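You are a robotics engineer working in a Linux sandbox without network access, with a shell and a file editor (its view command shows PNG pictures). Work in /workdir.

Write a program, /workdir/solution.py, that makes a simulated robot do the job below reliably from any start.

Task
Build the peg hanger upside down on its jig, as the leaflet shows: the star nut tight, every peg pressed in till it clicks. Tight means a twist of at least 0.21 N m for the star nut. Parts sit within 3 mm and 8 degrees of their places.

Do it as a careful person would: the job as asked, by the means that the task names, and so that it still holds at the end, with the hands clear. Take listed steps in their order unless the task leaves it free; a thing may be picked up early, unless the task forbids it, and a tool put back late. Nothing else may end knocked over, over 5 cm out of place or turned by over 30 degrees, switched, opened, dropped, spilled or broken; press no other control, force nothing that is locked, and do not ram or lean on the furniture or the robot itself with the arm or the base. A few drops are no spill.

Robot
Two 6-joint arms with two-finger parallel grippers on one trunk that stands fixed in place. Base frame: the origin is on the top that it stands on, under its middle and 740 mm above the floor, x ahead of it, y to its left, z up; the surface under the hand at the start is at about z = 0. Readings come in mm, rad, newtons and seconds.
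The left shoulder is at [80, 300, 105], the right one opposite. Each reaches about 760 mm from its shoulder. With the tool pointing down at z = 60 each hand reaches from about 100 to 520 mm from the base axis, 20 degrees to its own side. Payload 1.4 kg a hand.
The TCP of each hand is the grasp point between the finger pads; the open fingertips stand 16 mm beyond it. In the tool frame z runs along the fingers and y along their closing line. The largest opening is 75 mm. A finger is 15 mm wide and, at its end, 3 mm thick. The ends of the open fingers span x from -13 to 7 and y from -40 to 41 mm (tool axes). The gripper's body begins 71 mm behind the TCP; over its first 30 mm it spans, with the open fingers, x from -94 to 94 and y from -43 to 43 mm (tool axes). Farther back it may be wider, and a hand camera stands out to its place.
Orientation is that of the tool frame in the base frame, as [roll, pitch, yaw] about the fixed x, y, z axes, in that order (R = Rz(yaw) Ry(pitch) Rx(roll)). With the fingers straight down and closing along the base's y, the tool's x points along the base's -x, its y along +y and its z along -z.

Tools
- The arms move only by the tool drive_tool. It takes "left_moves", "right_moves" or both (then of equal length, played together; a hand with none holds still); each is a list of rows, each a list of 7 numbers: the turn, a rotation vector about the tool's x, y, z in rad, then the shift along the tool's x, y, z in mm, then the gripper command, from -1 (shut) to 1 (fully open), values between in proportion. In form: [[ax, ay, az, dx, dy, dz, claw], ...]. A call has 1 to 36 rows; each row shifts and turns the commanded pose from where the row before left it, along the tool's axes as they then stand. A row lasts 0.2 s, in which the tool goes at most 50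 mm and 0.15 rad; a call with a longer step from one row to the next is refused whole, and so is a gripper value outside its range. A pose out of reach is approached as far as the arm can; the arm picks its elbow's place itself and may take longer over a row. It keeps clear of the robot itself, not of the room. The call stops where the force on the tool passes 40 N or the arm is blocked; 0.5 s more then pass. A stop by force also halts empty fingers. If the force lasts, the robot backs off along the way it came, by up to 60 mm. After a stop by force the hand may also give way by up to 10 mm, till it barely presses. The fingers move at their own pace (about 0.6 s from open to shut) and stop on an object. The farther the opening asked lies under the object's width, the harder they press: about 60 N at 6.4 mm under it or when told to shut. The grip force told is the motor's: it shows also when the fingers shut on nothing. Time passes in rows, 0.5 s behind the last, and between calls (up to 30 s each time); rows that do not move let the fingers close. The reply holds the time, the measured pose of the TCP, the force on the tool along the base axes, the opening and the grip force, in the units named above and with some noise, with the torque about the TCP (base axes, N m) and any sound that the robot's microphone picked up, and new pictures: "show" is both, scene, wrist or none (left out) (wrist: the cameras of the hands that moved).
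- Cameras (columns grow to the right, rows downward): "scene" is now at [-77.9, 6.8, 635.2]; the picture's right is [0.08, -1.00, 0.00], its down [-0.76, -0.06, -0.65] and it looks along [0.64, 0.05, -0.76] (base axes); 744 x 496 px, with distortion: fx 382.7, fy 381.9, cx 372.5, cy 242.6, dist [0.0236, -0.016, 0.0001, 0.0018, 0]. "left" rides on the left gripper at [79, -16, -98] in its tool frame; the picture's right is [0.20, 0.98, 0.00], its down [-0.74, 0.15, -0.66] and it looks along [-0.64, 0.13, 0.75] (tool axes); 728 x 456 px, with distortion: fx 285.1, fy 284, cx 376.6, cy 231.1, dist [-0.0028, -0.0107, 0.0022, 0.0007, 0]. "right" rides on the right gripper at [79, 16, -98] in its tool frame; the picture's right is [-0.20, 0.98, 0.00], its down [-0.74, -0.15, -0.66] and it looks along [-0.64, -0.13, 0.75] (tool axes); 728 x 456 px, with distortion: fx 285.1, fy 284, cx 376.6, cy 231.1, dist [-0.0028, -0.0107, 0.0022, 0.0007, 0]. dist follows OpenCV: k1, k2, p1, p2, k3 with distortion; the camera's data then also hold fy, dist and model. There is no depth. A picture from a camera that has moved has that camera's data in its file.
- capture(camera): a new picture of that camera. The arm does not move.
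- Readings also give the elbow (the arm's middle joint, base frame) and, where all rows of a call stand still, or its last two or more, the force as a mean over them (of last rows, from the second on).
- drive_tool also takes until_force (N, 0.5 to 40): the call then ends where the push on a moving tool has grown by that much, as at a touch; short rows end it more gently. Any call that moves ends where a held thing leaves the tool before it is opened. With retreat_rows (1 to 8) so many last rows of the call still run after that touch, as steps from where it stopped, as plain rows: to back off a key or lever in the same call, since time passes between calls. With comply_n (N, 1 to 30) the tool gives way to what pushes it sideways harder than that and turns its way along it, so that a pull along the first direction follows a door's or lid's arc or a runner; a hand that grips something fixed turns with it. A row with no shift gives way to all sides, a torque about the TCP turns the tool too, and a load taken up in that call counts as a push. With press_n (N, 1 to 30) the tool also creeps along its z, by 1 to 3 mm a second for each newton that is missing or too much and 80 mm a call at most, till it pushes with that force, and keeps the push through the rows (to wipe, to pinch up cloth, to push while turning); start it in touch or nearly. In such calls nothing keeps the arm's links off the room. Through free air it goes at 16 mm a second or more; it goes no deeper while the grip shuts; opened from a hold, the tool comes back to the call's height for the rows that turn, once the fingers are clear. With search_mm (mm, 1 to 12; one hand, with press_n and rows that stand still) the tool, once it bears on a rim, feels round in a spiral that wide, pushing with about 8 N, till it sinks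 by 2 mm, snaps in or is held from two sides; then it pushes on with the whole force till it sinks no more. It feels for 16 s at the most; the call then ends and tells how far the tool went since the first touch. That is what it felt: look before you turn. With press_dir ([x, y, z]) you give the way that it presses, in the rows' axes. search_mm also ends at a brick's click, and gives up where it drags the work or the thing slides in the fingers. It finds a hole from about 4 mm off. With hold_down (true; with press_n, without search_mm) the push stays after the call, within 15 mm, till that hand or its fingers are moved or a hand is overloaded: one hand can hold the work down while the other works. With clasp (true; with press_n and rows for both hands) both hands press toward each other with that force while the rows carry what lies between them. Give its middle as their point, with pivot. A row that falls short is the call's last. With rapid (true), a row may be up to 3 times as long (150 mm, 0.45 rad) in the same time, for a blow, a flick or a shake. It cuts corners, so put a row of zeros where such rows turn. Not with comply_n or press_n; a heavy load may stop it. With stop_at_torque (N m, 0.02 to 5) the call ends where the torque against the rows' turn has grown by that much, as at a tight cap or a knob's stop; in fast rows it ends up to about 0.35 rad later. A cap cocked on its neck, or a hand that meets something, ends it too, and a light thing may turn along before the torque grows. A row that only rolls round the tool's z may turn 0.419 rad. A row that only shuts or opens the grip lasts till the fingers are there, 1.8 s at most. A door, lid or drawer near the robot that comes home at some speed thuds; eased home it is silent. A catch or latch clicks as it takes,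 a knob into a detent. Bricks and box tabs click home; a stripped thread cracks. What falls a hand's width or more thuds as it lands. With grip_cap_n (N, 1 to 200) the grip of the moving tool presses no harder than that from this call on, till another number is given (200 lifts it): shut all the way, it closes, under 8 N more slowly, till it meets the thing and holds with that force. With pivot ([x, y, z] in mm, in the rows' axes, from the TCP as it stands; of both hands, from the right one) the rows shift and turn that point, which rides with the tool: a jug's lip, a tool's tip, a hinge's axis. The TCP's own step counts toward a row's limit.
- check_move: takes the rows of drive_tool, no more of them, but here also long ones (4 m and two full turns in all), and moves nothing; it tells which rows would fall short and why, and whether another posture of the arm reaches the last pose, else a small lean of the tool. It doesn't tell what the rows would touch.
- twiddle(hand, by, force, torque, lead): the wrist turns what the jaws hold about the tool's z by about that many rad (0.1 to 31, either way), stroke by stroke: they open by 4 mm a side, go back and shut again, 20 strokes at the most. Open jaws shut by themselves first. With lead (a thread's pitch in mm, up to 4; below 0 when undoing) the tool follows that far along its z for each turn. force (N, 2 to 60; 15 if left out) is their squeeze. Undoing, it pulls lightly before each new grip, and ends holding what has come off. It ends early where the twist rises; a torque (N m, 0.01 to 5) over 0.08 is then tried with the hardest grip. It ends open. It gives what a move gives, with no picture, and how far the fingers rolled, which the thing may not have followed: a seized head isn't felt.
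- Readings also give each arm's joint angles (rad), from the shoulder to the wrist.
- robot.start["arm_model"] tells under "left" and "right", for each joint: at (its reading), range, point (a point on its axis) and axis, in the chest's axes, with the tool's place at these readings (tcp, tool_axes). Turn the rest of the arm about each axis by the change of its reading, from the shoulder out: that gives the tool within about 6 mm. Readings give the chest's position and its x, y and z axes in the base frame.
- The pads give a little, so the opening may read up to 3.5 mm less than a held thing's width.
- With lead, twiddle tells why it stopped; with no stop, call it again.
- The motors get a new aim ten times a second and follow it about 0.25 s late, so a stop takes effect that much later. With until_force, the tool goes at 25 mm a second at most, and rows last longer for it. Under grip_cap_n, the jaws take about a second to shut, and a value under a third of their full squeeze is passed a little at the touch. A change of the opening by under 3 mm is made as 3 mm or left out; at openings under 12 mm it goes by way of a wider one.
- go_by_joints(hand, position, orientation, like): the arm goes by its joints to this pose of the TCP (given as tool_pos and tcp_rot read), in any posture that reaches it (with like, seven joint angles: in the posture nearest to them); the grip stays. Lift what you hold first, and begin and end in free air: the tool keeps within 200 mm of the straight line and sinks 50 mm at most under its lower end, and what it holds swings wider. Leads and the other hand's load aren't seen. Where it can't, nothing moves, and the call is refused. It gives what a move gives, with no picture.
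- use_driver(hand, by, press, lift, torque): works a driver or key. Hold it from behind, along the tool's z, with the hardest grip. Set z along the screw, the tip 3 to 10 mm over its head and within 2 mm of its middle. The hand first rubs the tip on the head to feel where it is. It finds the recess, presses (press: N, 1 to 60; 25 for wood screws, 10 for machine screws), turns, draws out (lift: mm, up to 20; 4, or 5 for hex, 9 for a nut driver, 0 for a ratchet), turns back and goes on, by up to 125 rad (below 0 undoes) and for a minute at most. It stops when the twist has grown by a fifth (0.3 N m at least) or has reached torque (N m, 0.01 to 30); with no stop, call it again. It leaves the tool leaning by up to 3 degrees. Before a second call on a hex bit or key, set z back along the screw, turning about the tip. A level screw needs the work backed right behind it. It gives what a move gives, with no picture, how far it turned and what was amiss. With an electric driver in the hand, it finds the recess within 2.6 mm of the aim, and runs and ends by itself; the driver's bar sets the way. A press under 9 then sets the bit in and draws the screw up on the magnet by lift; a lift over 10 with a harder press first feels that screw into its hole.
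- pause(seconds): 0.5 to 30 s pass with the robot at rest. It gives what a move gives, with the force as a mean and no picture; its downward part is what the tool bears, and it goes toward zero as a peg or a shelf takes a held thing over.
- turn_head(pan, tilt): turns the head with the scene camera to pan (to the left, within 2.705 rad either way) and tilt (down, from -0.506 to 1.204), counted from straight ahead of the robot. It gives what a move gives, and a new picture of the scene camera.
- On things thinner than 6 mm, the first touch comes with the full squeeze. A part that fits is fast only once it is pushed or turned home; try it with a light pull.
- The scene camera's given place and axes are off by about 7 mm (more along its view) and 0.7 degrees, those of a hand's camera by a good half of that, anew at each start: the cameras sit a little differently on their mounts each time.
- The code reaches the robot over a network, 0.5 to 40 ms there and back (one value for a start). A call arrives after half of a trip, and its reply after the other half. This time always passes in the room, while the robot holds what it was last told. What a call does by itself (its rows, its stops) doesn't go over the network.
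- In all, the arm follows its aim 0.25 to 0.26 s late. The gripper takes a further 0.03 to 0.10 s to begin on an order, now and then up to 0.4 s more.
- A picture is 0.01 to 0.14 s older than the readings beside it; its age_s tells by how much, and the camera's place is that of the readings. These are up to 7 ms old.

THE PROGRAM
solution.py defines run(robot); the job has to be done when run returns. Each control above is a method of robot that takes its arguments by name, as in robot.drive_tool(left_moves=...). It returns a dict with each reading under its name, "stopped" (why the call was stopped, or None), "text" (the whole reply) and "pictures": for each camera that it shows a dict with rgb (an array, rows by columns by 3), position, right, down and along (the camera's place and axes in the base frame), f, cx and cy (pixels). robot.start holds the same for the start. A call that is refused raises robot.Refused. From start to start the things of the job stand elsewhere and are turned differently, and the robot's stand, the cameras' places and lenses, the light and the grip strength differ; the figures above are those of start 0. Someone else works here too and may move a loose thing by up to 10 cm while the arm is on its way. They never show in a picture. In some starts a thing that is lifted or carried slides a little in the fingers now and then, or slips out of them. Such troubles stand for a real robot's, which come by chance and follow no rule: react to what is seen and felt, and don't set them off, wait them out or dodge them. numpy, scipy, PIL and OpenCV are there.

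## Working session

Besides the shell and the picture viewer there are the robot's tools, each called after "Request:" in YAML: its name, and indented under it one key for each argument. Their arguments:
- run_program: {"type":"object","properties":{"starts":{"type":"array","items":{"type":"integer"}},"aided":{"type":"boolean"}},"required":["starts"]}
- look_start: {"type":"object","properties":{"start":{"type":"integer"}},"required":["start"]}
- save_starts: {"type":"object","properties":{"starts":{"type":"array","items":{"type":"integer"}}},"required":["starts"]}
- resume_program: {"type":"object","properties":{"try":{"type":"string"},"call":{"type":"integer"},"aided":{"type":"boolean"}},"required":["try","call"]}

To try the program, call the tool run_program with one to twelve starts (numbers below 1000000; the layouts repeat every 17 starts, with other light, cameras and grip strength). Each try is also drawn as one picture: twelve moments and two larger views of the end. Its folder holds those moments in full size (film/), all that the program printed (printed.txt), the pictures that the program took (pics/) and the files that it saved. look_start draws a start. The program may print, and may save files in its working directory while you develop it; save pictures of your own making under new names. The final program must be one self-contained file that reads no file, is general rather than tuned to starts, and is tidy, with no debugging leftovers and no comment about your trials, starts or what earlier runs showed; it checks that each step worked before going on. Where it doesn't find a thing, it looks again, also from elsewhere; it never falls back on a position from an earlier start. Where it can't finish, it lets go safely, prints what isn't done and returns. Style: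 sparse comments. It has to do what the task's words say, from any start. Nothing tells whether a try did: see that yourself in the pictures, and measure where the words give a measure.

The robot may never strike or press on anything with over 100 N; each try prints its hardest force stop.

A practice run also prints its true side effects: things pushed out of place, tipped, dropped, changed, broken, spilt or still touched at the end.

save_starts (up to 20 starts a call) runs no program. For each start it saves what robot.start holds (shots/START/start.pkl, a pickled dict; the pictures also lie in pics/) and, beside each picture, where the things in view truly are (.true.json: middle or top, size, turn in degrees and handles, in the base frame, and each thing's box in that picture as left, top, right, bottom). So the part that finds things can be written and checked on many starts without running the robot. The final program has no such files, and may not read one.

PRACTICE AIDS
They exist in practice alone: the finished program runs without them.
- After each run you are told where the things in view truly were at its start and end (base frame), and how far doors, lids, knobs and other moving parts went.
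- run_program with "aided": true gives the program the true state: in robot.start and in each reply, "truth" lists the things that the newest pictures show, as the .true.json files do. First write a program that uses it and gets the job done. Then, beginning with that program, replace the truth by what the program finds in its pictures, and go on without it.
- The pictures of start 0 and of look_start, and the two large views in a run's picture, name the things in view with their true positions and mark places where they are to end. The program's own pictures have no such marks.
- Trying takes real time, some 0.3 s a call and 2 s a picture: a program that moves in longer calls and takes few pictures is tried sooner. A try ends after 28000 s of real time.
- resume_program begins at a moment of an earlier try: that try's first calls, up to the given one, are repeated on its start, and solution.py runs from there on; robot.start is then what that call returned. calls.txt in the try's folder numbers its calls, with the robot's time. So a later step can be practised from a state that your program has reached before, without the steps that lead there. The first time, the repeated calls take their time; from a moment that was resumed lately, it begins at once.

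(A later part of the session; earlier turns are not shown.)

```bash
cd /workdir && cat src/a_geom.py src/b_shapes.py
```

```text
"""Builds the peg hanger on its jig. Lengths are in mm, angles in rad, poses are 4 x 4 matrices."""
import copy
import functools
import itertools
import re

import cv2
import numpy as np
from scipy.optimize import linear_sum_assignment
from scipy.spatial import ConvexHull
from scipy.spatial.transform import Rotation

DEG = np.pi / 180
UP = np.array([0., 0, 1])
HANDS = ('left', 'right')


# ---------------------------------------------------------------- geometry

def rx(a):
    c, s = np.cos(a), np.sin(a)
    return np.array([[1, 0, 0], [0, c, -s], [0, s, c]])


def ry(a):
    c, s = np.cos(a), np.sin(a)
    return np.array([[c, 0, s], [0, 1, 0], [-s, 0, c]])


def rz(a):
    c, s = np.cos(a), np.sin(a)
    return np.array([[c, -s, 0], [s, c, 0], [0, 0, 1]])


def pose(p=(0, 0, 0), R=None):
    T = np.eye(4)
    T[:3, 3] = p
    if R is not None:
        T[:3, :3] = R
    return T


def inv(T):
    return pose(-T[:3, :3].T @ T[:3, 3], T[:3, :3].T)


def apply(T, X):
    return np.asarray(X, float) @ T[:3, :3].T + T[:3, 3]


def shifted(T, d):
    return pose(T[:3, 3] + d, T[:3, :3])


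def rotvec(R):
    return Rotation.from_matrix(R).as_rotvec()


def rotmat(v):
    return cv2.Rodrigues(np.asarray(v, float))[0]


def nudged(T, v):
    """T moved by v = (shift, turn), given in its own axes."""
    return T @ pose(v[:3], rotmat(v[3:]))


def offset(A, B):
    """The v for which nudged(A, v) is B."""
    D = inv(A) @ B
    return np.r_[D[:3, 3], rotvec(D[:3, :3])]


def apart(A, B):
    """The shift and the turn from A to B, in the room's axes."""
    return np.r_[B[:3, 3] - A[:3, 3], rotvec(B[:3, :3] @ A[:3, :3].T)]


def blend(A, B, s):
    return nudged(A, s * offset(A, B))


def wrap(a, period=2 * np.pi):
    return (a + period / 2) % period - period / 2


def yaw_of(T):
    return np.arctan2(T[1, 0] - T[0, 1], T[0, 0] + T[1, 1])


def tilt_of(T):
    return np.arccos(np.clip(T[2, 2], -1, 1))


def upright(x, y, z=0., yaw=0.):
    return pose((x, y, z), rz(yaw))


def unit(v):
    v = np.asarray(v, float)
    return v / np.maximum(np.linalg.norm(v, axis=-1, keepdims=True), 1e-12)


def norm(v):
    return np.linalg.norm(v, axis=-1)


# ---------------------------------------------------------------- arm kinematics

BASE = {'left': np.array([60., 300, 0]), 'right': np.array([60., -300, 0])}
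SIDE = {'left': 1., 'right': -1.}
FLIP = np.diag([-1., 1, -1])
Q_LOW = np.array([-2.55, -1.535, -1.08, -3.106, -1.535, -2.059])
Q_HIGH = np.array([2.55, 2.059, 1.483, -0.035, 1.535, 2.059])
STIFFNESS = np.array([80., 80, 80, 10, 10, 10])
UPPER, FORE, FORE_ANGLE, REACH = 264., np.hypot(245, 60), np.arctan2(245, 60), 760.


def chain(hand, q):
    """A point and the axis of each joint, and the pose of the TCP."""
    R = rz(q[0])
    points, axes = [BASE[hand]], [UP]
    p = BASE[hand] + R @ [20, 0, 105]
    for i, link in ((1, [0, 0, UPPER]), (2, [245, 0, 60]), (3, [0, 0, -74])):
        points.append(p)
        axes.append(R[:, 1])
        R = R @ ry(q[i])
        p = p + R @ link
    points += [p, p]
    axes.append(R[:, 0])
    R = R @ rx(q[4])
    axes.append(R[:, 2])
    R = R @ rz(q[5])
    return np.array(points), np.array(axes), pose(p + R @ [-44, 0, -166.3], R @ FLIP)


def forward(hand, q):
    return chain(hand, q)[2]


def jacobian(hand, q, at=None):
    points, axes, T = chain(hand, q)
    return np.vstack([np.cross(axes, (T[:3, 3] if at is None else at) - points).T, axes.T])


def inverse(hand, T):
    """Joint angles for a pose of the TCP; beyond reach the elbow's angle comes out past its limit."""
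    w = apply(T, [-44, 0, -166.3]) - BASE[hand]
    q1 = np.arctan2(w[1], w[0])
    M = rz(-q1) @ T[:3, :3] @ FLIP
    pitch = np.arctan2(M[0, 2], M[2, 2])
    x = np.hypot(w[0], w[1]) - 20 + 74 * np.sin(pitch)
    z = w[2] - 105 + 74 * np.cos(pitch)
    c = (x * x + z * z - UPPER ** 2 - FORE ** 2) / (2 * UPPER * FORE)
    bend = np.arccos(np.clip(c, -1, 1)) - max(c - 1, 0)
    q2 = np.arctan2(x, z) - np.arctan2(FORE * np.sin(bend), UPPER + FORE * np.cos(bend))
    q3 = bend - FORE_ANGLE
    return np.array([q1, q2, q3, pitch - q2 - q3, np.arcsin(np.clip(-M[1, 2], -1, 1)), np.arctan2(M[1, 0], M[1, 1])])


def press_lead(hand, q):
    """How far the joints' commands have to lead for each newton with which the TCP presses down."""
    return -jacobian(hand, q)[2] / 1000 / STIFFNESS


def joint_room(q):
    return min(np.min(q - Q_LOW), np.min(Q_HIGH - q))


def pointing(heading, lean):
    """Tool axes with the fingers leaning from straight down toward the heading, closing level."""
    return rz(heading) @ ry(-lean) @ FLIP


# ---------------------------------------------------------------- shapes of the parts

def ring(r, count, centre=(0, 0)):
    a = np.arange(count) * 2 * np.pi / count
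    return np.c_[r * np.cos(a), r * np.sin(a)] + centre


def rounded(x0, x1, y0, y1, r, count=4):
    a = np.linspace(0, np.pi / 2, count + 1)
    corners = ((x1 - r, y1 - r), (x0 + r, y1 - r), (x0 + r, y0 + r), (x1 - r, y0 + r))
    return np.vstack([np.c_[np.cos(a + k * np.pi / 2), np.sin(a + k * np.pi / 2)] * r + c for k, c in enumerate(corners)])


def oblong(x0, x1, y0, y1):
    return np.array([[x1, y1], [x0, y1], [x0, y0], [x1, y0]], float)


def at_level(outline, z):
    return np.c_[outline, np.full(len(outline), z)]


class Shape:
    """Points along the edges of a part, and the convex solids that hide what lies behind them."""
    PLANES = 18

    def __init__(self, colour, spacing=1.5):
        self.colour, self.step = colour, spacing
        self.rows, self.hulls, self.blocks = [], [], []

    def edge(self, a, b, n1, n2, T, weight=1., inner=0):
        length = norm(b - a)
        count = max(1, round(length / self.step + 0.013))
        if weight > 0:
            smooth = np.dot(n1, n2) > 0.85
            rest = np.r_[T[:3, :3] @ (b - a) / length, T[:3, :3] @ n1, T[:3, :3] @ n2, smooth, length / count, weight, inner]
            s = (np.arange(count)[:, None] + 0.5) / count
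            self.rows.append(np.c_[apply(T, a + s * (b - a)), np.tile(rest, (count, 1))])

    def solid(self, corners, T=np.eye(4)):
        self.hulls.append(apply(T, corners))

    def loft(self, loops, T=np.eye(4), foot=1., top=1., weight=1.):
        """Edges of a closed skin over anticlockwise loops of points, from the lowest up."""
        loops = np.array(loops)
        ahead = np.roll(loops, -1, 1)
        sides = unit(np.cross(ahead[1:] - loops[:-1], loops[1:] - ahead[:-1]))
        faces = np.concatenate([np.broadcast_to(-UP, sides[:1].shape), sides, np.broadcast_to(UP, sides[:1].shape)])
        for k, i in itertools.product(range(len(loops)), range(loops.shape[1])):
            part = foot if k == 0 else top if k == len(loops) - 1 else 1
            self.edge(loops[k, i], ahead[k, i], faces[k, i], faces[k + 1, i], T, weight * part)
            if k:
                self.edge(loops[k - 1, i], loops[k, i], sides[k - 1, i - 1], sides[k - 1, i], T, weight)

    def prism(self, outline, z0, z1, T=np.eye(4), solid=None, **weights):
        self.loft([at_level(outline, z0), at_level(outline, z1)], T, **weights)
        solid = outline if solid is None else solid
        if len(solid):
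            self.solid(np.vstack([at_level(solid, z0), at_level(solid, z1)]), T)

    def lathe(self, profile, centre=(0, 0), T=np.eye(4), **weights):
        """A round body from (radius, z) pairs."""
        wide = max(r for r, _ in profile)
        count = 24 if wide < 14 else 96
        self.loft([at_level(ring(r * (1 + 3.3 / count ** 2), count, centre), z) for r, z in profile], T, **weights)
        (r0, z0), (r1, z1) = profile[0], profile[-1]
        z1 -= (wide - r1) / 2
        self.solid(np.vstack([at_level(ring(wide, 16, centre), z) for z in (z0 + (wide - r0) / 2, z1)]), T)

    def hole(self, r, z, centre=(0, 0), T=np.eye(4), weight=1.):
        rim = at_level(ring(r * 1.008, 20, centre), z)
        for a, b in zip(rim, np.roll(rim, -1, 0)):
            self.edge(a, b, UP, unit(np.r_[centre, z] - (a + b) / 2), T, weight, inner=1)

    def block(self, x0, x1, half, z0, z1, corner=0., T=np.eye(4)):
        """A box with rounded upright edges that the arms have to keep clear of."""
        self.blocks.append((T @ pose(((x0 + x1) / 2, 0, (z0 + z1) / 2)), ((x1 - x0) / 2, half, (z1 - z0) / 2, corner)))

    def post(self, r, z0, z1, x=0., T=np.eye(4)):
        self.block(x - r, x + r, r, z0, z1, r, T)

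    def done(self, balls=()):
        self.balls = np.array(balls, float).reshape(-1, 4)
        self.corners = np.vstack(self.hulls)
        self.middle = (self.corners.min(0) + self.corners.max(0)) / 2
        rows = np.vstack(self.rows)
        self.points, self.tangents, self.normal1, self.normal2 = (rows[:, k:k + 3] for k in (0, 3, 6, 9))
        self.smooth, self.spacing, self.weight, self.inner = rows[:, 12] > 0, rows[:, 13], rows[:, 14], rows[:, 15]
        self.rank = np.arange(len(rows)) * 0.618034 % 1
        planes = []
        for corners in self.hulls:
            eq = np.unique(ConvexHull(corners).equations.round(6), axis=0)
            planes.append(np.resize(eq, (self.PLANES, 4)) + [0, 0, 0, 0.2])
        centres = np.array([(c.min(0) + c.max(0)) / 2 for c in self.hulls])
        self.solids = np.array(planes), centres, np.array([norm(c - m).max() for c, m in zip(self.hulls, centres)])
        return self


JIG_Z, PLATE_Z, STUD_Z, PIN_AT, PIN_HEIGHT = 88.2, 93., 139.3, 27., 12.1
BAR_TOP, SOCKET_TOP, SOCKET_AT = 13.4, 17.6, {'yellow': 63.1, 'red': 123.2}
DISC_TOP, NUT_TOP, STEM = 17.8, 32.7, 10.
BAR_SEAT, DISC_SEAT, NUT_SEAT, PITCH = 93.8, 107.5, 125.1, 1.25
PEG_HEIGHT = {'yellow': 65.3, 'red': 48.7, 'green': 57.4}
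PEG_WIDTH = {'yellow': 13.7, 'red': 11.75, 'green': 13.7}
STEM_RADIUS = {'yellow': 2.95, 'red': 2.2, 'green': 3.7}
STAND_TOP = 15.
STAND_HOLES = np.array(list(itertools.product((-52, 0, 52), (-52, 0, 52), [STAND_TOP])))
QUARTERS = [upright(0, 0, 0, k * np.pi / 2) for k in range(4)]


def hub_shape():
    s = Shape('teal')
    s.lathe([(43.75, PLATE_Z - 4.6), (43.75, PLATE_Z)], foot=.3)
    s.lathe([(3.7, PLATE_Z), (3.7, STUD_Z - 1.2), (2.7, STUD_Z)], foot=.3)
    s.post(44, JIG_Z, PLATE_Z)
    s.post(4, PLATE_Z, STUD_Z)
    for T in QUARTERS:
        top = PLATE_Z + PIN_HEIGHT
        s.lathe([(2.8, PLATE_Z), (2.8, top - 1), (2, top)], (PIN_AT, 0), T, foot=.5)
        for y0, y1 in ((9.35, 12), (-12, -9.35)):
            s.prism(oblong(31.85, 41.05, y0, y1), PLATE_Z, PLATE_Z + 8.3, T, foot=.5)
        s.post(3, PLATE_Z, top, PIN_AT, T)
        s.block(32, 41, 12, PLATE_Z, PLATE_Z + 8.3, T=T)
    return s.done()


def jig_shape():
    s, askew = Shape('wood', 3), upright(0, 0, 0, np.pi / 4)
    outline = np.vstack([apply(askew @ T, [[130.4, -102.3, 0], [130.4, 102.3, 0]])[:, :2] for T in QUARTERS])
    s.prism(outline, JIG_Z - 14, JIG_Z, foot=.3, weight=.5)
    s.block(-131, 131, 131, 0, JIG_Z, 40, askew)
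    for T in QUARTERS:
        s.prism(oblong(65.25, 159.9, -13.65, 13.65), JIG_Z, PLATE_Z - .15, T, foot=.3, weight=.5)
        s.block(65, 160, 14, JIG_Z, PLATE_Z, T=T)
    return s.done()


def bar_shape():
    s = Shape('white')
    s.prism(rounded(-11.15, 135, -8, 8, 4.4, 3), 0, BAR_TOP, foot=.5)
    s.hole(3.5, BAR_TOP, weight=2)
    for colour, x in SOCKET_AT.items():
        s.lathe([(7.85, BAR_TOP), (7.85, SOCKET_TOP)], (x, 0), foot=.3)
        s.hole(STEM_RADIUS[colour] + .45, SOCKET_TOP, (x, 0), weight=2)
    s.block(-11, 135, 8, 0, SOCKET_TOP, 4)
    return s.done([(x, 0, 8, 10) for x in np.linspace(-3, 127, 12)])


def disc_shape():
    s = Shape('teal')
    s.lathe([(40, 0), (40, 4.6)], foot=.5)
    s.lathe([(13, 4.6), (13, DISC_TOP)], foot=.5)
    s.hole(4.45, DISC_TOP, weight=2)
    s.post(40, 0, 5)
    s.post(13, 5, DISC_TOP)
    return s.done([(x, y, 3, 6) for x, y in np.vstack([ring(35, 18), ring(22, 10)])] + [(0, 0, 9, 12)])


def nut_shape():
    s = Shape('white', 1.2)
    star = 16.78 + np.cos(np.arange(72) * np.pi / 6)[:, None]
    s.loft([at_level(ring(1, 72) * (star - cut), z) for cut, z in ((0, 0), (0, 19.1), (1, 20.1))], foot=.5)
    s.solid(np.vstack([at_level(ring(17.2, 6), z) for z in (0, 19.8)]))
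    s.lathe([(8.95, 20.1), (8.95, NUT_TOP)], foot=.3)
    s.hole(4.15, NUT_TOP, weight=2)
    s.post(18, 0, 20.3)
    s.post(9, 20.3, NUT_TOP)
    return s.done([(x, y, 9, 11) for x, y in ring(9, 6)] + [(0, 0, 25, 10)])


def peg_shape(colour):
    """The origin is under the flange; x stands square on the two flat faces."""
    s, height, half, r = Shape(colour, 1.2), PEG_HEIGHT[colour], PEG_WIDTH[colour] / 2, STEM_RADIUS[colour]
    side = [(y, 4.1 + k * (height - 4.1)) for y, k in ((8.8, 0), (7.5, .48), (6.2, .69), (2.35, 1))]
    other = [(-y, z) for y, z in side[::-1]]
    crotch = 4.1 + .49 * (height - 4.1)
    outline = side + [(0, height - 2.7)] + other + [(-5.4, 4.1), (-1.7, crotch), (1.7, crotch), (5.4, 4.1)]
    solid = side[:3] + [(2.4, height - 2.7), (-2.4, height - 2.7)] + other[1:]
    s.prism(np.array(outline), -half, half, pose(R=np.roll(np.eye(3), 1, 0)), np.array(solid))
    s.lathe([(7.25, 0), (7.25, 5.2)], foot=.5)
    s.lathe([(r - .7, -STEM), (r, .8 - STEM), (r, 0)], top=0, weight=2)
    s.block(-7, 7, 9, 0, .7 * height)
    s.block(-7, 7, 5, .7 * height, height)
    return s.done([(0, 0, z, 9) for z in np.linspace(7, height - 7, 5)] + [(0, 0, 3 - STEM, 3)])


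def stand_shape():
    s = Shape('wood', 3)
    s.prism(rounded(-78, 78, -78, 78, 4.8, 3), 0, STAND_TOP, foot=.3, weight=.5)
    for hole in STAND_HOLES:
        s.hole(3.3, STAND_TOP, hole[:2], weight=2)
    s.block(-78, 78, 78, 0, STAND_TOP)
    return s.done()


SHEET = pose(R=ry(25 * DEG))


def leaflet_shape():
    """The origin is the middle of the sheet's foot; it leans back along x."""
    s = Shape('white', 4)
    s.prism(oblong(0, 3, -210, 210), 0, 297, SHEET, weight=.5)
    s.block(-5, 40, 215, 0, 302, T=SHEET)
    s.block(60, 200, 215, 0, 100)
    return s.done()


def finger_shape(side):
    s = Shape('dark', 2)
    levels = ((-38, -54.1, 4.85, 2.4, 18.3), (-12.9, -31.2, 5, 1.1, 7.7), (13.5, -7, 5.1, -.3, 2.9))
    loops = [at_level(oblong(x0, x1, *sorted((side * y0, side * y1))), z) for z, x0, x1, y0, y1 in levels]
    s.loft(loops, foot=0)
    root = [(x, side * y, z) for x in (-90, 6) for y in (3, 27) for z in (-60, -80)]
    for corners in (np.vstack(loops[1:]), np.vstack(loops[:2]), np.vstack([loops[0], root])):
        s.solid(corners)
    return s.done()


SHAPES = dict(hub=hub_shape(), jig=jig_shape(), bar=bar_shape(), disc=disc_shape(), nut=nut_shape(),
              stand=stand_shape(), leaflet=leaflet_shape(), **{c: peg_shape(c) for c in PEG_HEIGHT})
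FINGERS = {side: finger_shape(side) for side in (1, -1)}


def resting_on_table(kind, R):
    return pose(-UP * (SHAPES[kind].corners @ R[2]).min(), R)


def rests_of(kind):
    """The ways in which a part can lie on a level surface."""
    turns = dict(bar=[rx(k * np.pi / 2) for k in range(4)], disc=[rx(0), rx(np.pi)],
                 nut=[rx(0), rx(np.pi), ry(90 * DEG) @ rz(30 * DEG)]).get(kind, [ry(91 * DEG), rx(-92.6 * DEG)])
    return [resting_on_table(kind, R) for R in turns]
```

```bash
cd /workdir && cat src/c_vision.py; cat /tmp/ed.py; cat /tmp/d2.py
```

```text
# ---------------------------------------------------------------- pictures

def ramp(x, zero, one):
    return np.clip((x - zero) / (one - zero), 0, 1)


def colour_match(rgb, colour):
    """How well each colour (last axis, 0 to 255) fits a material, from 0 to 1."""
    hsv = cv2.cvtColor(np.asarray(rgb, np.float32).reshape(1, -1, 3), cv2.COLOR_RGB2HSV).reshape(rgb.shape)
    h, s, v = hsv[..., 0], hsv[..., 1], hsv[..., 2]

    def hue(middle, half, soft):
        return ramp(np.abs(wrap(h - middle, 360)), half + soft, half)
    if colour == 'teal':
        return hue(178, 12, 8) * ramp(s, .3, .5) * ramp(v, 12, 25)
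    if colour == 'white':
        return ramp(s, .42, .28) * ramp(v, 45, 80)
    if colour == 'red':
        return hue(0, 12, 7) * ramp(s, .5, .62) * ramp(v, 25, 45)
    if colour == 'yellow':
        return hue(50, 8, 5) * ramp(s, .62, .75) * ramp(v, 30, 55)
    if colour == 'green':
        return hue(125, 28, 15) * ramp(s, .25, .4) * ramp(v, 15, 30)
    if colour == 'wood':
        return hue(27, 13, 10) * ramp(s, .2, .35)
    return ramp(v, 130, 70) * ramp(s * v, 45, 25)


class View:
    """One picture, its lens, and the pose of its camera."""

    def __init__(self, picture):
        self.rgb = picture['rgb'].astype(np.float32)
        self.K = np.array([[picture['f'], 0, picture['cx']], [0, picture.get('fy', picture['f']), picture['cy']], [0, 0, 1]])
        self.dist = np.array(picture.get('dist', np.zeros(5)), float)
        axes = np.array([picture['right'], picture['down'], picture['along']]).T
        self.expect(pose(picture['position'], Rotation.from_matrix(axes).as_matrix()))
        self.size = np.array(self.rgb.shape[1::-1])
        self.hidden = np.zeros(self.rgb.shape[:2], bool)
        self.maps = {}

    def expect(self, T, spread=None):
        self.T, self.expected, self.spread = T, T, spread

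    def colour(self, name):
        if name not in self.maps:
            self.maps[name] = colour_match(cv2.GaussianBlur(self.rgb, (0, 0), 0.7), name).astype(np.float32)
        return self.maps[name]

    def pixels(self, X):
        """Pixels of points given in the camera's axes."""
        z = np.maximum(X[..., 2], 1.)
        x, y = X[..., 0] / z, X[..., 1] / z
        k1, k2, p1, p2, k3 = self.dist
        r2 = np.minimum(x * x + y * y, 3.)
        g = 1 + r2 * (k1 + r2 * (k2 + r2 * k3))
        u = x * g + 2 * p1 * x * y + p2 * (r2 + 2 * x * x)
        v = y * g + p1 * (r2 + 2 * y * y) + 2 * p2 * x * y
        return np.stack([u * self.K[0, 0] + self.K[0, 2], v * self.K[1, 1] + self.K[1, 2]], -1)

    def project(self, X):
        return self.pixels(apply(inv(self.T), X))

    def shows(self, uv, border=3):
        ok = np.all((uv > border) & (uv < self.size - 1 - border), -1)
        ij = np.clip(uv, 0, self.size - 1).round().astype(int)
        return ok & ~self.hidden[ij[..., 1], ij[..., 0]]

    def outline(self, hulls, grow=0):
        """The pixels that convex solids cover; their corners are given in the camera's axes."""
        mask = np.zeros(self.hidden.shape, np.uint8)
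        for X in hulls:
            if X[:, 2].min() > 5:
                cv2.fillConvexPoly(mask, cv2.convexHull(np.round(self.pixels(X) * 8).astype(np.int32)), 1, shift=3)
        return cv2.dilate(mask, cv2.getStructuringElement(cv2.MORPH_ELLIPSE, (2 * grow + 1,) * 2)) > 0

    def covered_by(self, bodies, grow=0):
        return self.outline([apply(b.in_camera(self), X) for b in bodies for X in b.shape.hulls], grow)

    def hide_balls(self, balls):
        mask = self.hidden.astype(np.uint8)
        for X, r in zip(apply(inv(self.T), balls[:, :3]), balls[:, 3]):
            if X[2] > r + 10 and norm(X[:2]) < 1.7 * X[2]:
                size = r * self.K[0, 0] * norm(X) / X[2] ** 2
                cv2.circle(mask, tuple(int(c) for c in self.pixels(X)), int(size) + 2, 1, -1)
        self.hidden = mask > 0


def sample(image, uv):
    uv = uv.astype(np.float32)
    return cv2.remap(image, uv[..., 0], uv[..., 1], cv2.INTER_LINEAR, borderMode=cv2.BORDER_REPLICATE)


# ---------------------------------------------------------------- fitting shapes to edges

def solids_seen(view, bodies):
    """The bodies' convex solids in the camera's axes: planes, centres and radii."""
    parts = []
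    for body in bodies:
        C, (planes, centres, radii) = body.in_camera(view), body.shape.solids
        parts.append((planes @ inv(C), apply(C, centres), radii))
    return [np.concatenate(column) for column in zip(*parts)]


def unhidden(solids, X):
    planes, centres, radii = solids
    free, length = np.ones(len(X), bool), norm(X)
    d = X / length[:, None]
    along = d @ centres.T
    near = (np.sum(centres ** 2, 1) - along ** 2 < radii ** 2) & (along - radii < length[:, None]) & (along + radii > 0)
    i, j = np.nonzero(near)
    if len(i):
        rate = np.einsum('nkc,nc->nk', planes[j, :, :3], d[i])
        t = -planes[j, :, 3] / np.where(np.abs(rate) < 1e-9, 1e-9, rate)
        enter = np.max(np.where(rate < -1e-9, t, 0), 1)
        leave = np.minimum(np.min(np.where(rate >= -1e-9, t, 1e9), 1), length[i])
        free[i[enter < leave]] = False
    return free


class Body:
    """A shape at a pose: in the room, or, if it is held, in the axes of that hand's camera.
    slack holds how far the pose may be off, along and about its own axes."""

    def __init__(self, shape, T, slack=None, held=False):
        self.shape, self.T, self.expected, self.held = shape, T, T, held
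        self.slack = None if slack is None else np.array(slack, float)
        self.weight, self.support, self.seen, self.cov = shape.weight, 0., 0., None

    def found(self, least=15):
        return self.seen >= least and self.support > 0.5

    def in_camera(self, view):
        return self.T if self.held else inv(view.T) @ self.T


def visible_edges(view, body, solids):
    """Indices of the body's edge points that the picture should show, about 3 px apart."""
    e, C = body.shape, body.in_camera(view)
    eye = inv(C)[:3, 3]
    sight = unit(eye - e.points)
    f1, f2 = np.sum(sight * e.normal1, 1), np.sum(sight * e.normal2, 1)
    outline = (f1 > 0) != (f2 > 0)
    narrow = (np.minimum(f1, f2) > 0) & (np.minimum(f1, f2) < 0.1)
    keep = np.where(e.smooth, outline, np.maximum(f1, f2) > 0.03) & ~(narrow & ~e.smooth & (e.inner == 0))
    across = norm(np.cross(sight, e.tangents))
    keep &= (across > 0.3) & (e.rank < across * e.spacing * view.K[0, 0] / norm(eye - e.points) / 3)
    idx = np.nonzero(keep)[0]
    X = apply(C, e.points[idx])
    shown = (X[:, 2] > 15) & view.shows(view.pixels(X))
    idx = idx[shown][unhidden(solids, X[shown])]
    return idx, outline[idx], (e.normal1 + e.normal2)[idx]


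def edge_candidates(view, body, solids, reach):
    """For each visible edge point: its pixel, the direction across the edge, and the likely edges on that line."""
    idx, outline, out = visible_edges(view, body, solids)
    if len(idx) < 3:
        return None
    e, C = body.shape, body.in_camera(view)
    X = apply(C, e.points[idx])
    uv = view.pixels(X)
    along = unit(view.pixels(X + 0.1 * e.tangents[idx] @ C[:3, :3].T) - uv)
    n = along[:, ::-1] * [1, -1]
    rim = e.inner[idx] > 0
    out = np.where(rim[:, None], e.normal2[idx], out)
    n *= np.where(np.sum((view.pixels(X + 0.1 * out @ C[:3, :3].T) - uv) * n, 1) < 0, -1, 1)[:, None]
    steps = np.arange(-reach - 3, reach + 4.)
    line = uv[:, None] + steps[:, None] * n[:, None]
    rgb = sum(sample(view.rgb, line + k * along[:, None]) for k in (-1, 0, 1)) / 3
    slope = (rgb[:, 2:] - rgb[:, :-2]) / 2
    grad = norm(slope)
    mid, low, high = grad[:, 2:-2], grad[:, 1:-3], grad[:, 3:-1]
    where = steps[3:-3] + np.clip(0.5 * (high - low) / np.maximum(2 * mid - low - high, 1e-6), -.5, .5)
    contrast = mid / (norm(rgb[:, 3:-3]) + 40)
    like = (mid >= low) * (mid > high) * contrast ** 2 / (contrast ** 2 + 0.025 ** 2)
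    match = sample(view.colour(e.colour), line)
    inside, outside = np.maximum(match[:, :-6], match[:, 1:-5]), match[:, 6:]
    darker = slope[:, 2:-2].sum(-1) < 0
    like *= np.where(rim[:, None], (0.1 + 0.9 * inside) * darker,
                     np.where(outline[:, None], (0.03 + 0.97 * inside) * (1 - 0.6 * outside),
                              (0.1 + 0.9 * inside) * (0.3 + 0.7 * outside) * 0.6))
    like *= view.shows(line[:, 3:-3], 1)
    best = np.argsort(-like, 1)[:, :4]
    return dict(idx=idx, points=e.points[idx], uv=uv, n=n, weight=body.weight[idx],
                where=np.take_along_axis(where, best, 1), like=np.take_along_axis(like, best, 1))


def edge_pull(view, body, c, sigma):
    """Residuals across the edges, their weights, and their slopes for the body's and the camera's pose."""
    C = body.in_camera(view)
    X = apply(C, c['points'])
    miss = c['where'] - np.sum((view.pixels(X) - c['uv']) * c['n'], 1)[:, None]
    w = c['like'] * np.exp(-0.5 * (miss / sigma) ** 2)
    total = w.sum(1)
    residual = (w * miss).sum(1) / np.maximum(total, 1e-9)
    g = c['n'] * view.K[0, 0] / X[:, 2:]
    g = np.c_[g, -np.sum(g * X[:, :2], 1) / X[:, 2]]
    own = g @ C[:3, :3]
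    return residual, total / (total + 0.08), np.c_[own, np.cross(c['points'], own)], -np.c_[g, np.cross(X, g)]


def fit(view, bodies, reaches=(10, 5, 3), blockers=(), steady=False):
    """Moves the camera and the bodies, as far as their slack lets them, till the shapes lie on the picture's edges."""
    loose = [b for b in bodies if b.slack is not None]
    start = [view.T if steady else view.expected] + [b.expected for b in loose]
    priors = [np.eye(6) * 1e12 if steady else np.linalg.inv(view.spread)]
    priors += [np.diag(b.slack ** -2.) if b.slack.ndim == 1 else np.linalg.inv(b.slack) for b in loose]
    size = 6 * len(start)
    for reach in reaches:
        solids = solids_seen(view, [*bodies, *blockers])
        found = [(b, edge_candidates(view, b, solids, reach)) for b in bodies]
        for sigma in np.geomspace(reach * 0.6, max(reach * 0.2, 0.6), 5):
            H, rhs = np.zeros((size, size)), np.zeros(size)
            for b, c in found:
                if c is None:
                    b.support = b.seen = 0.
                    continue
                residual, w, own, camera = edge_pull(view, b, c, sigma)
                b.seen, b.support = c['weight'].sum(), np.average(w, weights=c['weight'])
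                J = np.zeros((len(w), size))
                if not b.held:
                    J[:, :6] = camera
                if b.slack is not None:
                    k = 6 + 6 * loose.index(b)
                    J[:, k:k + 6] = own
                w = w * c['weight'] / (0.5 + sigma) ** 2
                H += J.T @ (J * w[:, None])
                rhs += J.T @ (w * residual)
            for k, thing in enumerate([view] + loose):
                s = slice(6 * k, 6 * k + 6)
                H[s, s] += priors[k]
                rhs[s] -= priors[k] @ offset(start[k], thing.T)
            cov = np.linalg.inv(H)
            step = cov @ rhs
            for k, thing in list(enumerate([view] + loose))[steady:]:
                thing.T = nudged(thing.T, step[6 * k:6 * k + 6])
                thing.cov = cov[6 * k:6 * k + 6, 6 * k:6 * k + 6]
    return sum(b.support * b.seen for b in bodies)


# ---------------------------------------------------------------- searching a picture

UNSEEN = 0.3


def centre_on_colour(view, body, within=14.):
    """Shifts a body on its level to where its outline best fits a patch of its colour."""
    inside = view.covered_by([body])
    rim = view.covered_by([body], 4) & ~inside
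    middle = apply(body.T, body.shape.middle)
    slopes = (view.project(middle + np.eye(3)[:2]) - view.project(middle)).T
    reach = int(np.abs(slopes).max() * within) + 1
    if inside.any() and rim.any() and reach < 60:
        image = np.pad(np.where(view.hidden, UNSEEN, view.colour(body.shape.colour)), reach, constant_values=UNSEEN)
        pattern = inside / inside.sum() - rim / rim.sum()
        best = cv2.minMaxLoc(cv2.matchTemplate(image.astype(np.float32), pattern.astype(np.float32), cv2.TM_CCORR))[3]
        shift = np.linalg.lstsq(slopes, np.subtract(best, reach), rcond=.05)[0]
        body.T = body.expected = shifted(body.T, np.r_[shift, 0])


def pattern_scores(view, image, inside, outside, places, yaws, strict=1.):
    """How much more of the image's colour lies at the inside points than at the outside ones, by place and yaw."""
    image = np.where(view.hidden, UNSEEN, image).astype(np.float32)
    points, to_camera = np.vstack([inside, outside]), inv(view.T)
    origins = apply(to_camera, places).astype(np.float32)[:, None]
    scores = np.zeros((len(places), len(yaws)))
    for k, yaw in enumerate(yaws):
        uv = view.pixels(origins + (points @ (to_camera[:3, :3] @ rz(yaw)).T).astype(np.float32)).astype(np.float32)
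        value = cv2.remap(image, uv[..., 0], uv[..., 1], cv2.INTER_LINEAR, borderValue=UNSEEN)
        scores[:, k] = value[:, :len(inside)].mean(1) - ramp(value[:, len(inside):], UNSEEN, 1).sum(1) * strict / max(len(outside), 1)
    return scores


def grid_round(near, within, pitch, z):
    steps = np.arange(-within, within + 1., pitch)
    return at_level(np.stack(np.meshgrid(steps, steps), -1).reshape(-1, 2) + near[:2], z)


def coloured_places(view, image, z, pitch, near, within):
    """Grid points at height z whose pixels have the colour."""
    X = grid_round(near, within, pitch, z)
    C = apply(inv(view.T), X)
    uv = view.pixels(C)
    keep = (C[:, 2] > 30) & (norm(C[:, :2]) < 1.7 * C[:, 2]) & view.shows(uv)
    keep &= np.min([norm(X - base) for base in BASE.values()], 0) < REACH
    X, ij = X[keep], uv[keep].round().astype(int)
    X = X[image[ij[:, 1], ij[:, 0]] > 0.4]
    return X[::1 + len(X) // 12000]


def best_places(scores, places, yaws, spacing, count, least):
    top, found = scores.max(1), []
    while len(found) < count and len(top) and top.max() > least:
        i = top.argmax()
        found.append((upright(*places[i], yaws[scores[i].argmax()]), top[i]))
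        top[norm(places - places[i]) < spacing] = -1
    return found


def search(view, image, shape, rest, near, within, count, yaws):
    """Likely poses of a shape that lies as in the pose rest, but anywhere and at any of the yaws."""
    corners = apply(rest, shape.corners)
    low, high = corners.min(0), corners.max(0)
    middle = (low + high) / 2
    hull = corners[ConvexHull(corners[:, :2]).vertices, :2] - middle[:2]
    ends = np.roll(hull, -1, 0)
    run = np.r_[0, np.cumsum(norm(ends - hull))]
    at = np.linspace(0, run[-1], 24, endpoint=False)
    rim = np.stack([np.interp(at, run, np.r_[hull[:, k], hull[0, k]]) for k in (0, 1)], 1)
    away = unit(np.roll(rim, -1, 0) - np.roll(rim, 1, 0))[:, ::-1] * [1, -1]
    narrow = (high - low)[:2].min()
    level = low[2] + min(high[2] - low[2], 22) * .55
    inside = at_level(np.vstack([rim - away * min(.3 * narrow, 6), rim[::3] / 2]), 0)
    outside = at_level(rim + away * (4 + (high[2] - low[2]) * .5 if high[2] - low[2] < 35 else 14), 0)
    places = coloured_places(view, image, level, 3., near, within)
    if not len(places):
        return []
    scores = pattern_scores(view, image, inside, outside, places, yaws, 2)
    origin = pose(-np.r_[middle[:2], level]) @ rest
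    return [T @ origin for T, _ in best_places(scores, places, yaws, max(narrow * .7, 12), count, .38)]
def sub(path, *pairs):
    s = open(path).read()
    for a, b in pairs:
        assert s.count(a) == 1, (path, s.count(a), a)
        s = s.replace(a, b)
    open(path, 'w').write(s)
def cut(path, a, b, new):
    s = open(path).read(); i = s.index(a); j = s.index(b, i) if b else len(s)
    open(path, 'w').write(s[:i] + new + s[j:])
exec(open('/workdir/dev/vu.py').read())
import collections
D=pickle.load(open('runs/026_start0/selfc.pkl','rb'))
print(collections.Counter(re.sub(r'[\d.]+','N',t)[:150] for _,_,t in D).most_common(6))
rows=[]
obs=Obstacles([])
for h,q,t in D:
    bad=bool(re.search(r"row 6[^)]*body",t)) or 'body' in t
    points,_,T=chain(h,q); B=moved_balls(T,hand_balls(h,30)); 
    link=points[2]-points[1]; X=B[:,:3]-points[1]
    d=norm(X-link*np.clip(X@link/UPPER**2,0,1)[:,None])-B[:,3]
    nf=2*len(FINGER_BALLS)
    rows.append((bad,fold_gap(h,q),obs.gaps(arm_balls(h,q,hand_balls(h,30))).min(),d[:nf].min(),d[nf:nf+9].min(),d[nf+9:].min(),*T[:3,3]-BASE[h],*q))
R=np.array(rows); ok=(R[:,1]>23)&(R[:,2]>1.5)
print(len(R),R[:,0].sum(),'accepted',ok.sum(),'of them bad',R[ok,0].sum())
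print(R[ok&(R[:,0]>0)][:40].round(1))
for k in (3,4):
    print(k,np.sort(R[ok&(R[:,0]==0),k])[:30].round())
print()
bad=R[:,0]>0; okf=R[:,1]>23
G=[]
for h,q,t in D:
    T=forward(h,q); B=moved_balls(T,hand_balls(h,30)); B[:,:3]-=BASE[h]; G.append(B)
G=np.array(G); rho=np.hypot(G[...,0],G[...,1])
for name,sl in (('all',slice(None)),('nocam',slice(0,nf+9)),('palm+cam',slice(nf,None))):
  best=[]
  for H in range(40,200,10):
    for shape in ('cyl','caps'):
        dz=np.maximum(G[:,sl,2]-H,0)
        d=(np.hypot(rho[:,sl],dz) if shape=='caps' else np.hypot(np.maximum(rho[:,sl]-58,0),dz)+58)-G[:,sl,3]; d=d.min(1)
        thr=np.sort(d[bad&okf])[-1]; best.append(((~bad&okf&(d<thr)).sum(),H,shape,round(thr),np.sort(d[bad&okf])[-5:].round()))
  print(name,*sorted(best,key=lambda b:b[0])[:3],sep='\n  ')
print('box')
best=[]
for hx,hy,H in itertools.product(range(20,100,10),range(20,130,10),range(0,160,15)):
    d=(np.linalg.norm(np.maximum(np.abs(G[...,:3])-[hx,hy,H],0),axis=-1)-G[...,3]).min(1)
    thr=np.sort(d[bad&okf])[-2]; best.append((int((~bad&okf&(d<thr)).sum()),hx,hy,H,round(thr),np.sort(d[bad&okf])[-5:].round()))
print(*sorted(best,key=lambda b:b[0])[:8],sep='\n')
print('two')
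A=np.minimum(R[:,3],R[:,4])<61
rest=bad&okf&~A; print('left',rest.sum(),'good lost',(~bad&okf&A).sum())
for i in np.nonzero(rest)[0]:
    d=np.linalg.norm(G[i,:,:3]-[0,0,40],axis=1)-G[i,:,3]; k=d.argmin(); print(D[i][0],'ball',k-nf,G[i,k].round(),round(d[k]),'cam',G[i,nf+9].round(),re.search('short by ([\d.]+)',D[i][2])[1])
best=[]
for z0 in range(0,110,10):
  for rc in (0,10,20,30,40):
    rad=G[0,:,3].copy(); rad[nf+9]+=rc
    d=(np.linalg.norm(G[...,:3]-[0,0,z0],axis=-1)-rad).min(1); thr=d[rest].max(); best.append((int((~bad&okf&(d<thr)).sum()),z0,rc,round(thr)))
print(sorted(best)[:6])
```

```bash
cd /workdir && cat dev/vu.py | head -20; for k in 62 70 78; do sed -i -E "s/- \[71, [0-9]+, [0-9]+\]\)/- [71, $k, $k])/" src/d_arm.py; echo $k; python /tmp/d2.py 2>/dev/null | sed -n 2p; done
```

```text
import pickle,time,json,sys,glob,os
for f in sorted(glob.glob('/workdir/src/*.py')): exec(compile(open(f).read(),f,'exec'))
np.set_printoptions(suppress=True, linewidth=170, precision=2)
def load(run): return pickle.load(open(f'/workdir/runs/{run}/log.pkl','rb'))
def shot(s): return pickle.load(open(f'/workdir/shots/{s}/start.pkl','rb'))
def truth(s):
    T={}
    for f in glob.glob(f'/workdir/shots/{s}/pics/*.true.json'):
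        for t in json.load(open(f))['things']: T[(t['name'],tuple(t['centre']))]=t
    return list(T.values())
def draw(view,bodies,sc=3,box=None,rot=True,blockers=(),gamma=.75):
    im=cv2.resize((255*(view.rgb/255)**gamma).astype(np.uint8)[...,::-1],None,fx=sc,fy=sc,interpolation=cv2.INTER_CUBIC)
    pts=[]
    if len(bodies): solids=solids_seen(view,[*bodies,*blockers])
    for b in bodies:
        idx=visible_edges(view,b,solids)[0]
        uv=view.pixels(apply(b.in_camera(view),b.shape.points[idx])); pts.append(uv)
        for u,v in (uv+.5)*sc-.5: cv2.circle(im,(int(u*16),int(v*16)),14,(255,0,255),-1,cv2.LINE_AA,4)
    if box is not None:
        p=np.vstack([pts[i] for i in box])
62
700 166.0 accepted 480 of them bad 30.0
70
700 166.0 accepted 479 of them bad 30.0
78
700 166.0 accepted 474 of them bad 28.0
```

```bash
cd /workdir && python /tmp/d2.py 2>/dev/null | head -60 | cut -c1-170; cat dev/lay.py
```

```text
[('every row is in reach', 534), ("right hand would fall short: row N (row N: the arm would meet the robot's body; short by N mm and N rad; no clear posture reaches the l
700 166.0 accepted 474 of them bad 28.0
[[   1.    28.5   13.    60.2   57.6   79.6   83.9  -98.4   45.    -0.6   -0.8    1.1   -0.5   -0.4   -0.9]
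 [   1.    32.1    9.2   70.5   68.2   84.1   96.9   77.3   25.     0.4   -0.4    1.    -0.5    0.    -0.9]
 [   1.    28.    21.1   68.2   65.2  126.3  129.1    3.2   45.    -0.2   -0.6    1.    -0.4   -0.1   -1.4]
 [   1.    30.4    2.7   46.9   48.3  103.    99.2  -38.8   45.    -0.6   -0.7    1.    -0.4   -0.1   -1.1]
 [   1.    23.3   21.4   73.6   63.4   74.5  143.7  -53.5   45.    -0.9   -0.7    1.1   -0.6    0.8    1.3]
 [   1.    45.1   20.    64.4   64.2  115.7  114.6  -50.6   45.    -0.5   -0.6    1.    -0.5   -0.2   -1.2]
 [   1.    45.6    9.4   62.9   55.2   92.9   66.1 -111.9   25.    -0.8   -0.7    1.1   -0.6   -0.4   -1.2]
 [   1.    27.3    9.    55.3   54.1  112.6  110.6  -39.9   45.    -0.4   -0.6    1.    -0.4    0.3    1.5]
 [   1.    32.6   16.5   65.7   59.2   83.4  133.6  -41.    45.    -0.8   -0.6    1.    -0.5    0.7    1.5]
 [   1.    65.9    7.4   82.3   81.5  117.9   86.9  -94.1   25.    -1.4   -0.1    0.9   -0.5    0.3   -0.8]
 [   1.    35.6   29.5   90.2   94.9   87.6   71.3 -113.9   45.    -1.2   -0.4    0.9   -0.5   -0.    -0.6]
 [   1.    43.9    9.1   66.2   66.2   95.9  109.6  -32.    25.     0.    -0.4    1.    -0.5   -0.     0.7]
 [   1.    29.6    4.1   42.4   50.2   81.6   71.8  -52.1   45.    -1.    -0.6    1.    -0.4    0.    -0.6]
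 [   1.    48.5    7.2   68.4   68.4  100.5   76.1   79.6   25.     1.6   -0.1    1.    -0.5   -0.3    0.6]
 [   1.    33.9   31.1  116.6  104.7   85.9  142.4 -140.6   45.    -1.2   -0.6    1.1   -0.9    0.7    1. ]
 [   1.    30.2   11.4   52.7   51.7  103.2  106.4   17.5   45.    -0.7   -0.2    1.    -0.4    0.4   -0.7]
 [   1.    43.5   16.1   61.4   67.4  105.5  121.4  -12.8   70.    -0.4   -0.6    0.9   -0.3    0.4    1.5]
 [   1.    42.6   19.7   63.7   63.8  101.3  103.1  -67.4   45.    -0.8   -0.6    1.    -0.4   -0.1   -1.1]
 [   1.    55.7   23.3   63.8   77.1  107.7   64.1  -89.    70.    -0.5   -0.4    0.8   -0.3   -0.1    0.7]
 [   1.    30.6   11.9   55.2   63.3  113.5   61.9  -94.3   70.    -1.1   -0.6    0.9   -0.2    0.4    1.6]
 [   1.    53.1    9.4   71.7   68.1  112.6   84.7   96.8   25.     1.1   -0.5    1.    -0.6    0.     1. ]
 [   1.    39.     9.1   54.1   49.3   92.5   69.6  -92.2   25.    -0.9   -0.6    1.1   -0.5    0.2    1.1]
 [   1.    37.5    6.4   49.7   50.2   88.1   60.6   69.5   25.     0.2   -0.3    1.    -0.5    0.2   -0.6]
 [   1.    33.9    7.3   57.9   59.9   85.9   59.7   73.7   25.     1.6   -0.2    1.    -0.5   -0.2    0.6]
 [   1.    51.3   27.2   95.1  104.8  103.3   77.5 -103.2   45.    -1.5    0.     0.8   -0.4    0.3   -0.5]
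 [   1.    44.     7.7   52.    60.   109.5  106.2  -37.8   70.    -0.6   -0.7    0.9   -0.3    0.4    1.4]
 [   1.    31.6    3.1   48.9   48.8  102.3  111.6   15.8   45.     0.2   -0.7    1.    -0.4   -0.3   -1.3]
 [   1.    30.7    2.6   46.3   57.8  100.4   97.    26.1   70.    -0.1   -0.7    0.9   -0.3   -0.    -1.1]]
3 [63. 69. 69. 71. 72. 72. 72. 73. 73. 73. 73. 74. 76. 77. 77. 77. 77. 78. 78. 78. 79. 81. 81. 82. 82. 82. 83. 83. 83. 84.]
4 [61. 65. 66. 66. 67. 69. 70. 72. 73. 73. 74. 74. 75. 75. 76. 76. 76. 76. 77. 77. 78. 78. 79. 79. 80. 80. 80. 81. 81. 81.]

all
  (np.int64(39), 40, 'cyl', 118, array([107., 108., 108., 108., 118.]))
  (np.int64(48), 40, 'caps', 118, array([102., 104., 105., 107., 118.]))
  (np.int64(48), 50, 'cyl', 117, array([103., 104., 105., 107., 117.]))
nocam
  (np.int64(85), 190, 'cyl', 111, array([ 88.,  98., 107., 110., 111.]))
  (np.int64(86), 170, 'cyl', 113, array([ 88.,  98., 107., 110., 113.]))
  (np.int64(86), 180, 'cyl', 112, array([ 88.,  98., 107., 110., 112.]))
palm+cam
  (np.int64(80), 70, 'cyl', 135, array([131., 132., 135., 135., 135.]))
  (np.int64(86), 80, 'cyl', 131, array([121., 122., 126., 128., 131.]))
  (np.int64(87), 60, 'cyl', 144, array([140., 141., 141., 142., 144.]))
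box
(22, 30, 20, 30, 79, array([78., 79., 79., 79., 89.]))
(22, 30, 20, 45, 75, array([74., 74., 75., 75., 88.]))
(23, 20, 30, 75, 73, array([65., 71., 71., 73., 78.]))
(24, 20, 20, 60, 79, array([74., 78., 78., 79., 89.]))
(24, 40, 30, 30, 69, array([69., 69., 69., 69., 76.]))
(24, 40, 40, 75, 54, array([52., 53., 54., 54., 64.]))
(25, 20, 20, 45, 84, array([78., 79., 83., 84., 92.]))
(25, 40, 30, 45, 65, array([61., 65., 65., 65., 76.]))
two
left 14 good lost 1
left ball -7 [88. 53. 63.  9.] 96 cam [ 17. 106. 136.  19.] 4.0
right ball -7 [104.   4.  83.   9.] 104 cam [148. 102. 142.  19.] 9.0
right ball 9 [  13. -100.   62.   19.] 84 cam [  13. -100.   62.   19.] 8.0
right ball -7 [ 90. -45.  83.   9.] 100 cam [144.  52. 135.  19.] 16.0
exec(open('/workdir/dev/vu.py').read())
HUBS={s:(320,y,45) for s,y in enumerate((50,50,150,-250,50,-50,50,-50,50,150,50,50,-50,50,50))}; HUBS.update({15:(332,92,0),16:(402,163,0)})
LEAF={0:(234,77,-2),1:(236,-109,-1),2:(227,-86,4),3:(227,102,-2),4:(240,-82,-1),5:(232,45,-8),6:(243,34,4),7:(245,52,0),8:(213,-133,9),9:(228,26,-9),10:(247,-11,0),11:(250,-79,1),12:(253,122,0),13:(240,55,2),14:(256,111,-2),15:(227,-13,-50),16:(242,-98,-42)}
def layout(s):
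    x,y,a=HUBS[s]; H=upright(x,y,0,a*DEG); lx,ly,la=LEAF[s]
    things=[Thing('hub',H,'fixed'),Thing('jig',H,'fixed'),Thing('leaflet',upright(x,y,0,la*DEG)@upright(lx,ly),'fixed')]
    for t in truth(s):
        n=t['name']; T=upright(*t['centre'][:2],0,t['yaw']*DEG)
        if n=='hanger arm': things.append(Thing('bar',T@upright(-62,0)))
        elif n=='lock disc': things.append(Thing('disc',T))
        elif n=='star nut': things.append(Thing('nut',T))
        elif n=='peg stand': things.append(Thing('stand',T,'fixed'))
        elif n.endswith('peg'): things.append(Thing(n.split()[-2],shifted(T,UP*15)))
    if not any(t.kind=='stand' for t in things):
        P=[t for t in things if t.kind in PEG_HEIGHT]; things.append(Thing('stand',upright(*np.mean([t.T[:2,3] for t in P],0),0,yaw_of(P[0].T)),'fixed'))
    return H,things
def seats_of(H,kind):
    half=upright(0,0,0,np.pi)
    if kind=='bar': return [[H@Q@upright(PIN_AT,0,PLATE_Z)] for Q in QUARTERS]
    if kind in SOCKET_AT: return [[H@Q@upright(PIN_AT+SOCKET_AT[kind],0,PLATE_Z+SOCKET_TOP)@x for x in (np.eye(4),half)] for Q in QUARTERS]
    z=PLATE_Z+BAR_TOP+{'disc':0,'nut':DISC_TOP,'green':DISC_TOP+NUT_TOP}[kind]
    return [[H@upright(0,0,z,a*DEG) for a in range(0,360,90 if kind=='green' else 30)]]
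class R: pass
def setup(s):
    r=R(); r.start=shot(s); link=Link(r); cal=Calibration(); cal.x[[3,27]]=-2.3*DEG
    return [Arm(link,cal,h) for h in HANDS],*layout(s)
def plot(s,size=420):
    arms,H,things=setup(s); im=np.full((size,size,3),255,np.uint8); sc=size/1300
    P=lambda X:np.c_[size/2-X[:,1]*sc,size-(X[:,0]+150)*sc].astype(np.int32)
    for t in things:
        for T,(a,b,c,r) in t.shape.blocks:
            cv2.polylines(im,[P(apply(t.T@T,at_level(rounded(-a,a,-b,b,min(r,a,b)),c)))],True,dict(yellow=(0,180,220),red=(0,0,255),green=(0,160,0),disc=(160,160,0)).get(t.kind,(0,0,0)))
        if t.kind=='bar': cv2.circle(im,tuple(map(int,P(t.T[None,:3,3])[0])),3,(255,0,0),-1)
    for b in BASE.values():
        for r in (58,600): cv2.circle(im,tuple(map(int,P(b[None])[0])),int(r*sc),(180,180,180))
    cv2.putText(im,str(s),(5,20),0,.7,(0,0,0),2); return im
```

```bash
cd /workdir && ls runs/023_start20 | grep -v '^cp_' ; ls runs | tail -12; cat runs/023_start20/printed.txt | head -20; ls runs/023_start20/pics | head -5; df -h /workdir | tail -1; du -sh runs
```

```text
calls.pkl
calls.txt
film
film.png
looks.pkl
pics
printed.txt
solution.py
trace.txt
024_start40
024_start41
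024_start42
024_start43
024_start44
024_start45
025_start46
025_start47
025_start48
025_start49
025_start50
026_start0
The peg hanger is built.
000_left.json
000_left.png
000_right.json
000_right.png
000_scene.json
/dev/vda        252G  4.1G   78G   5% /
2.6G	runs
```

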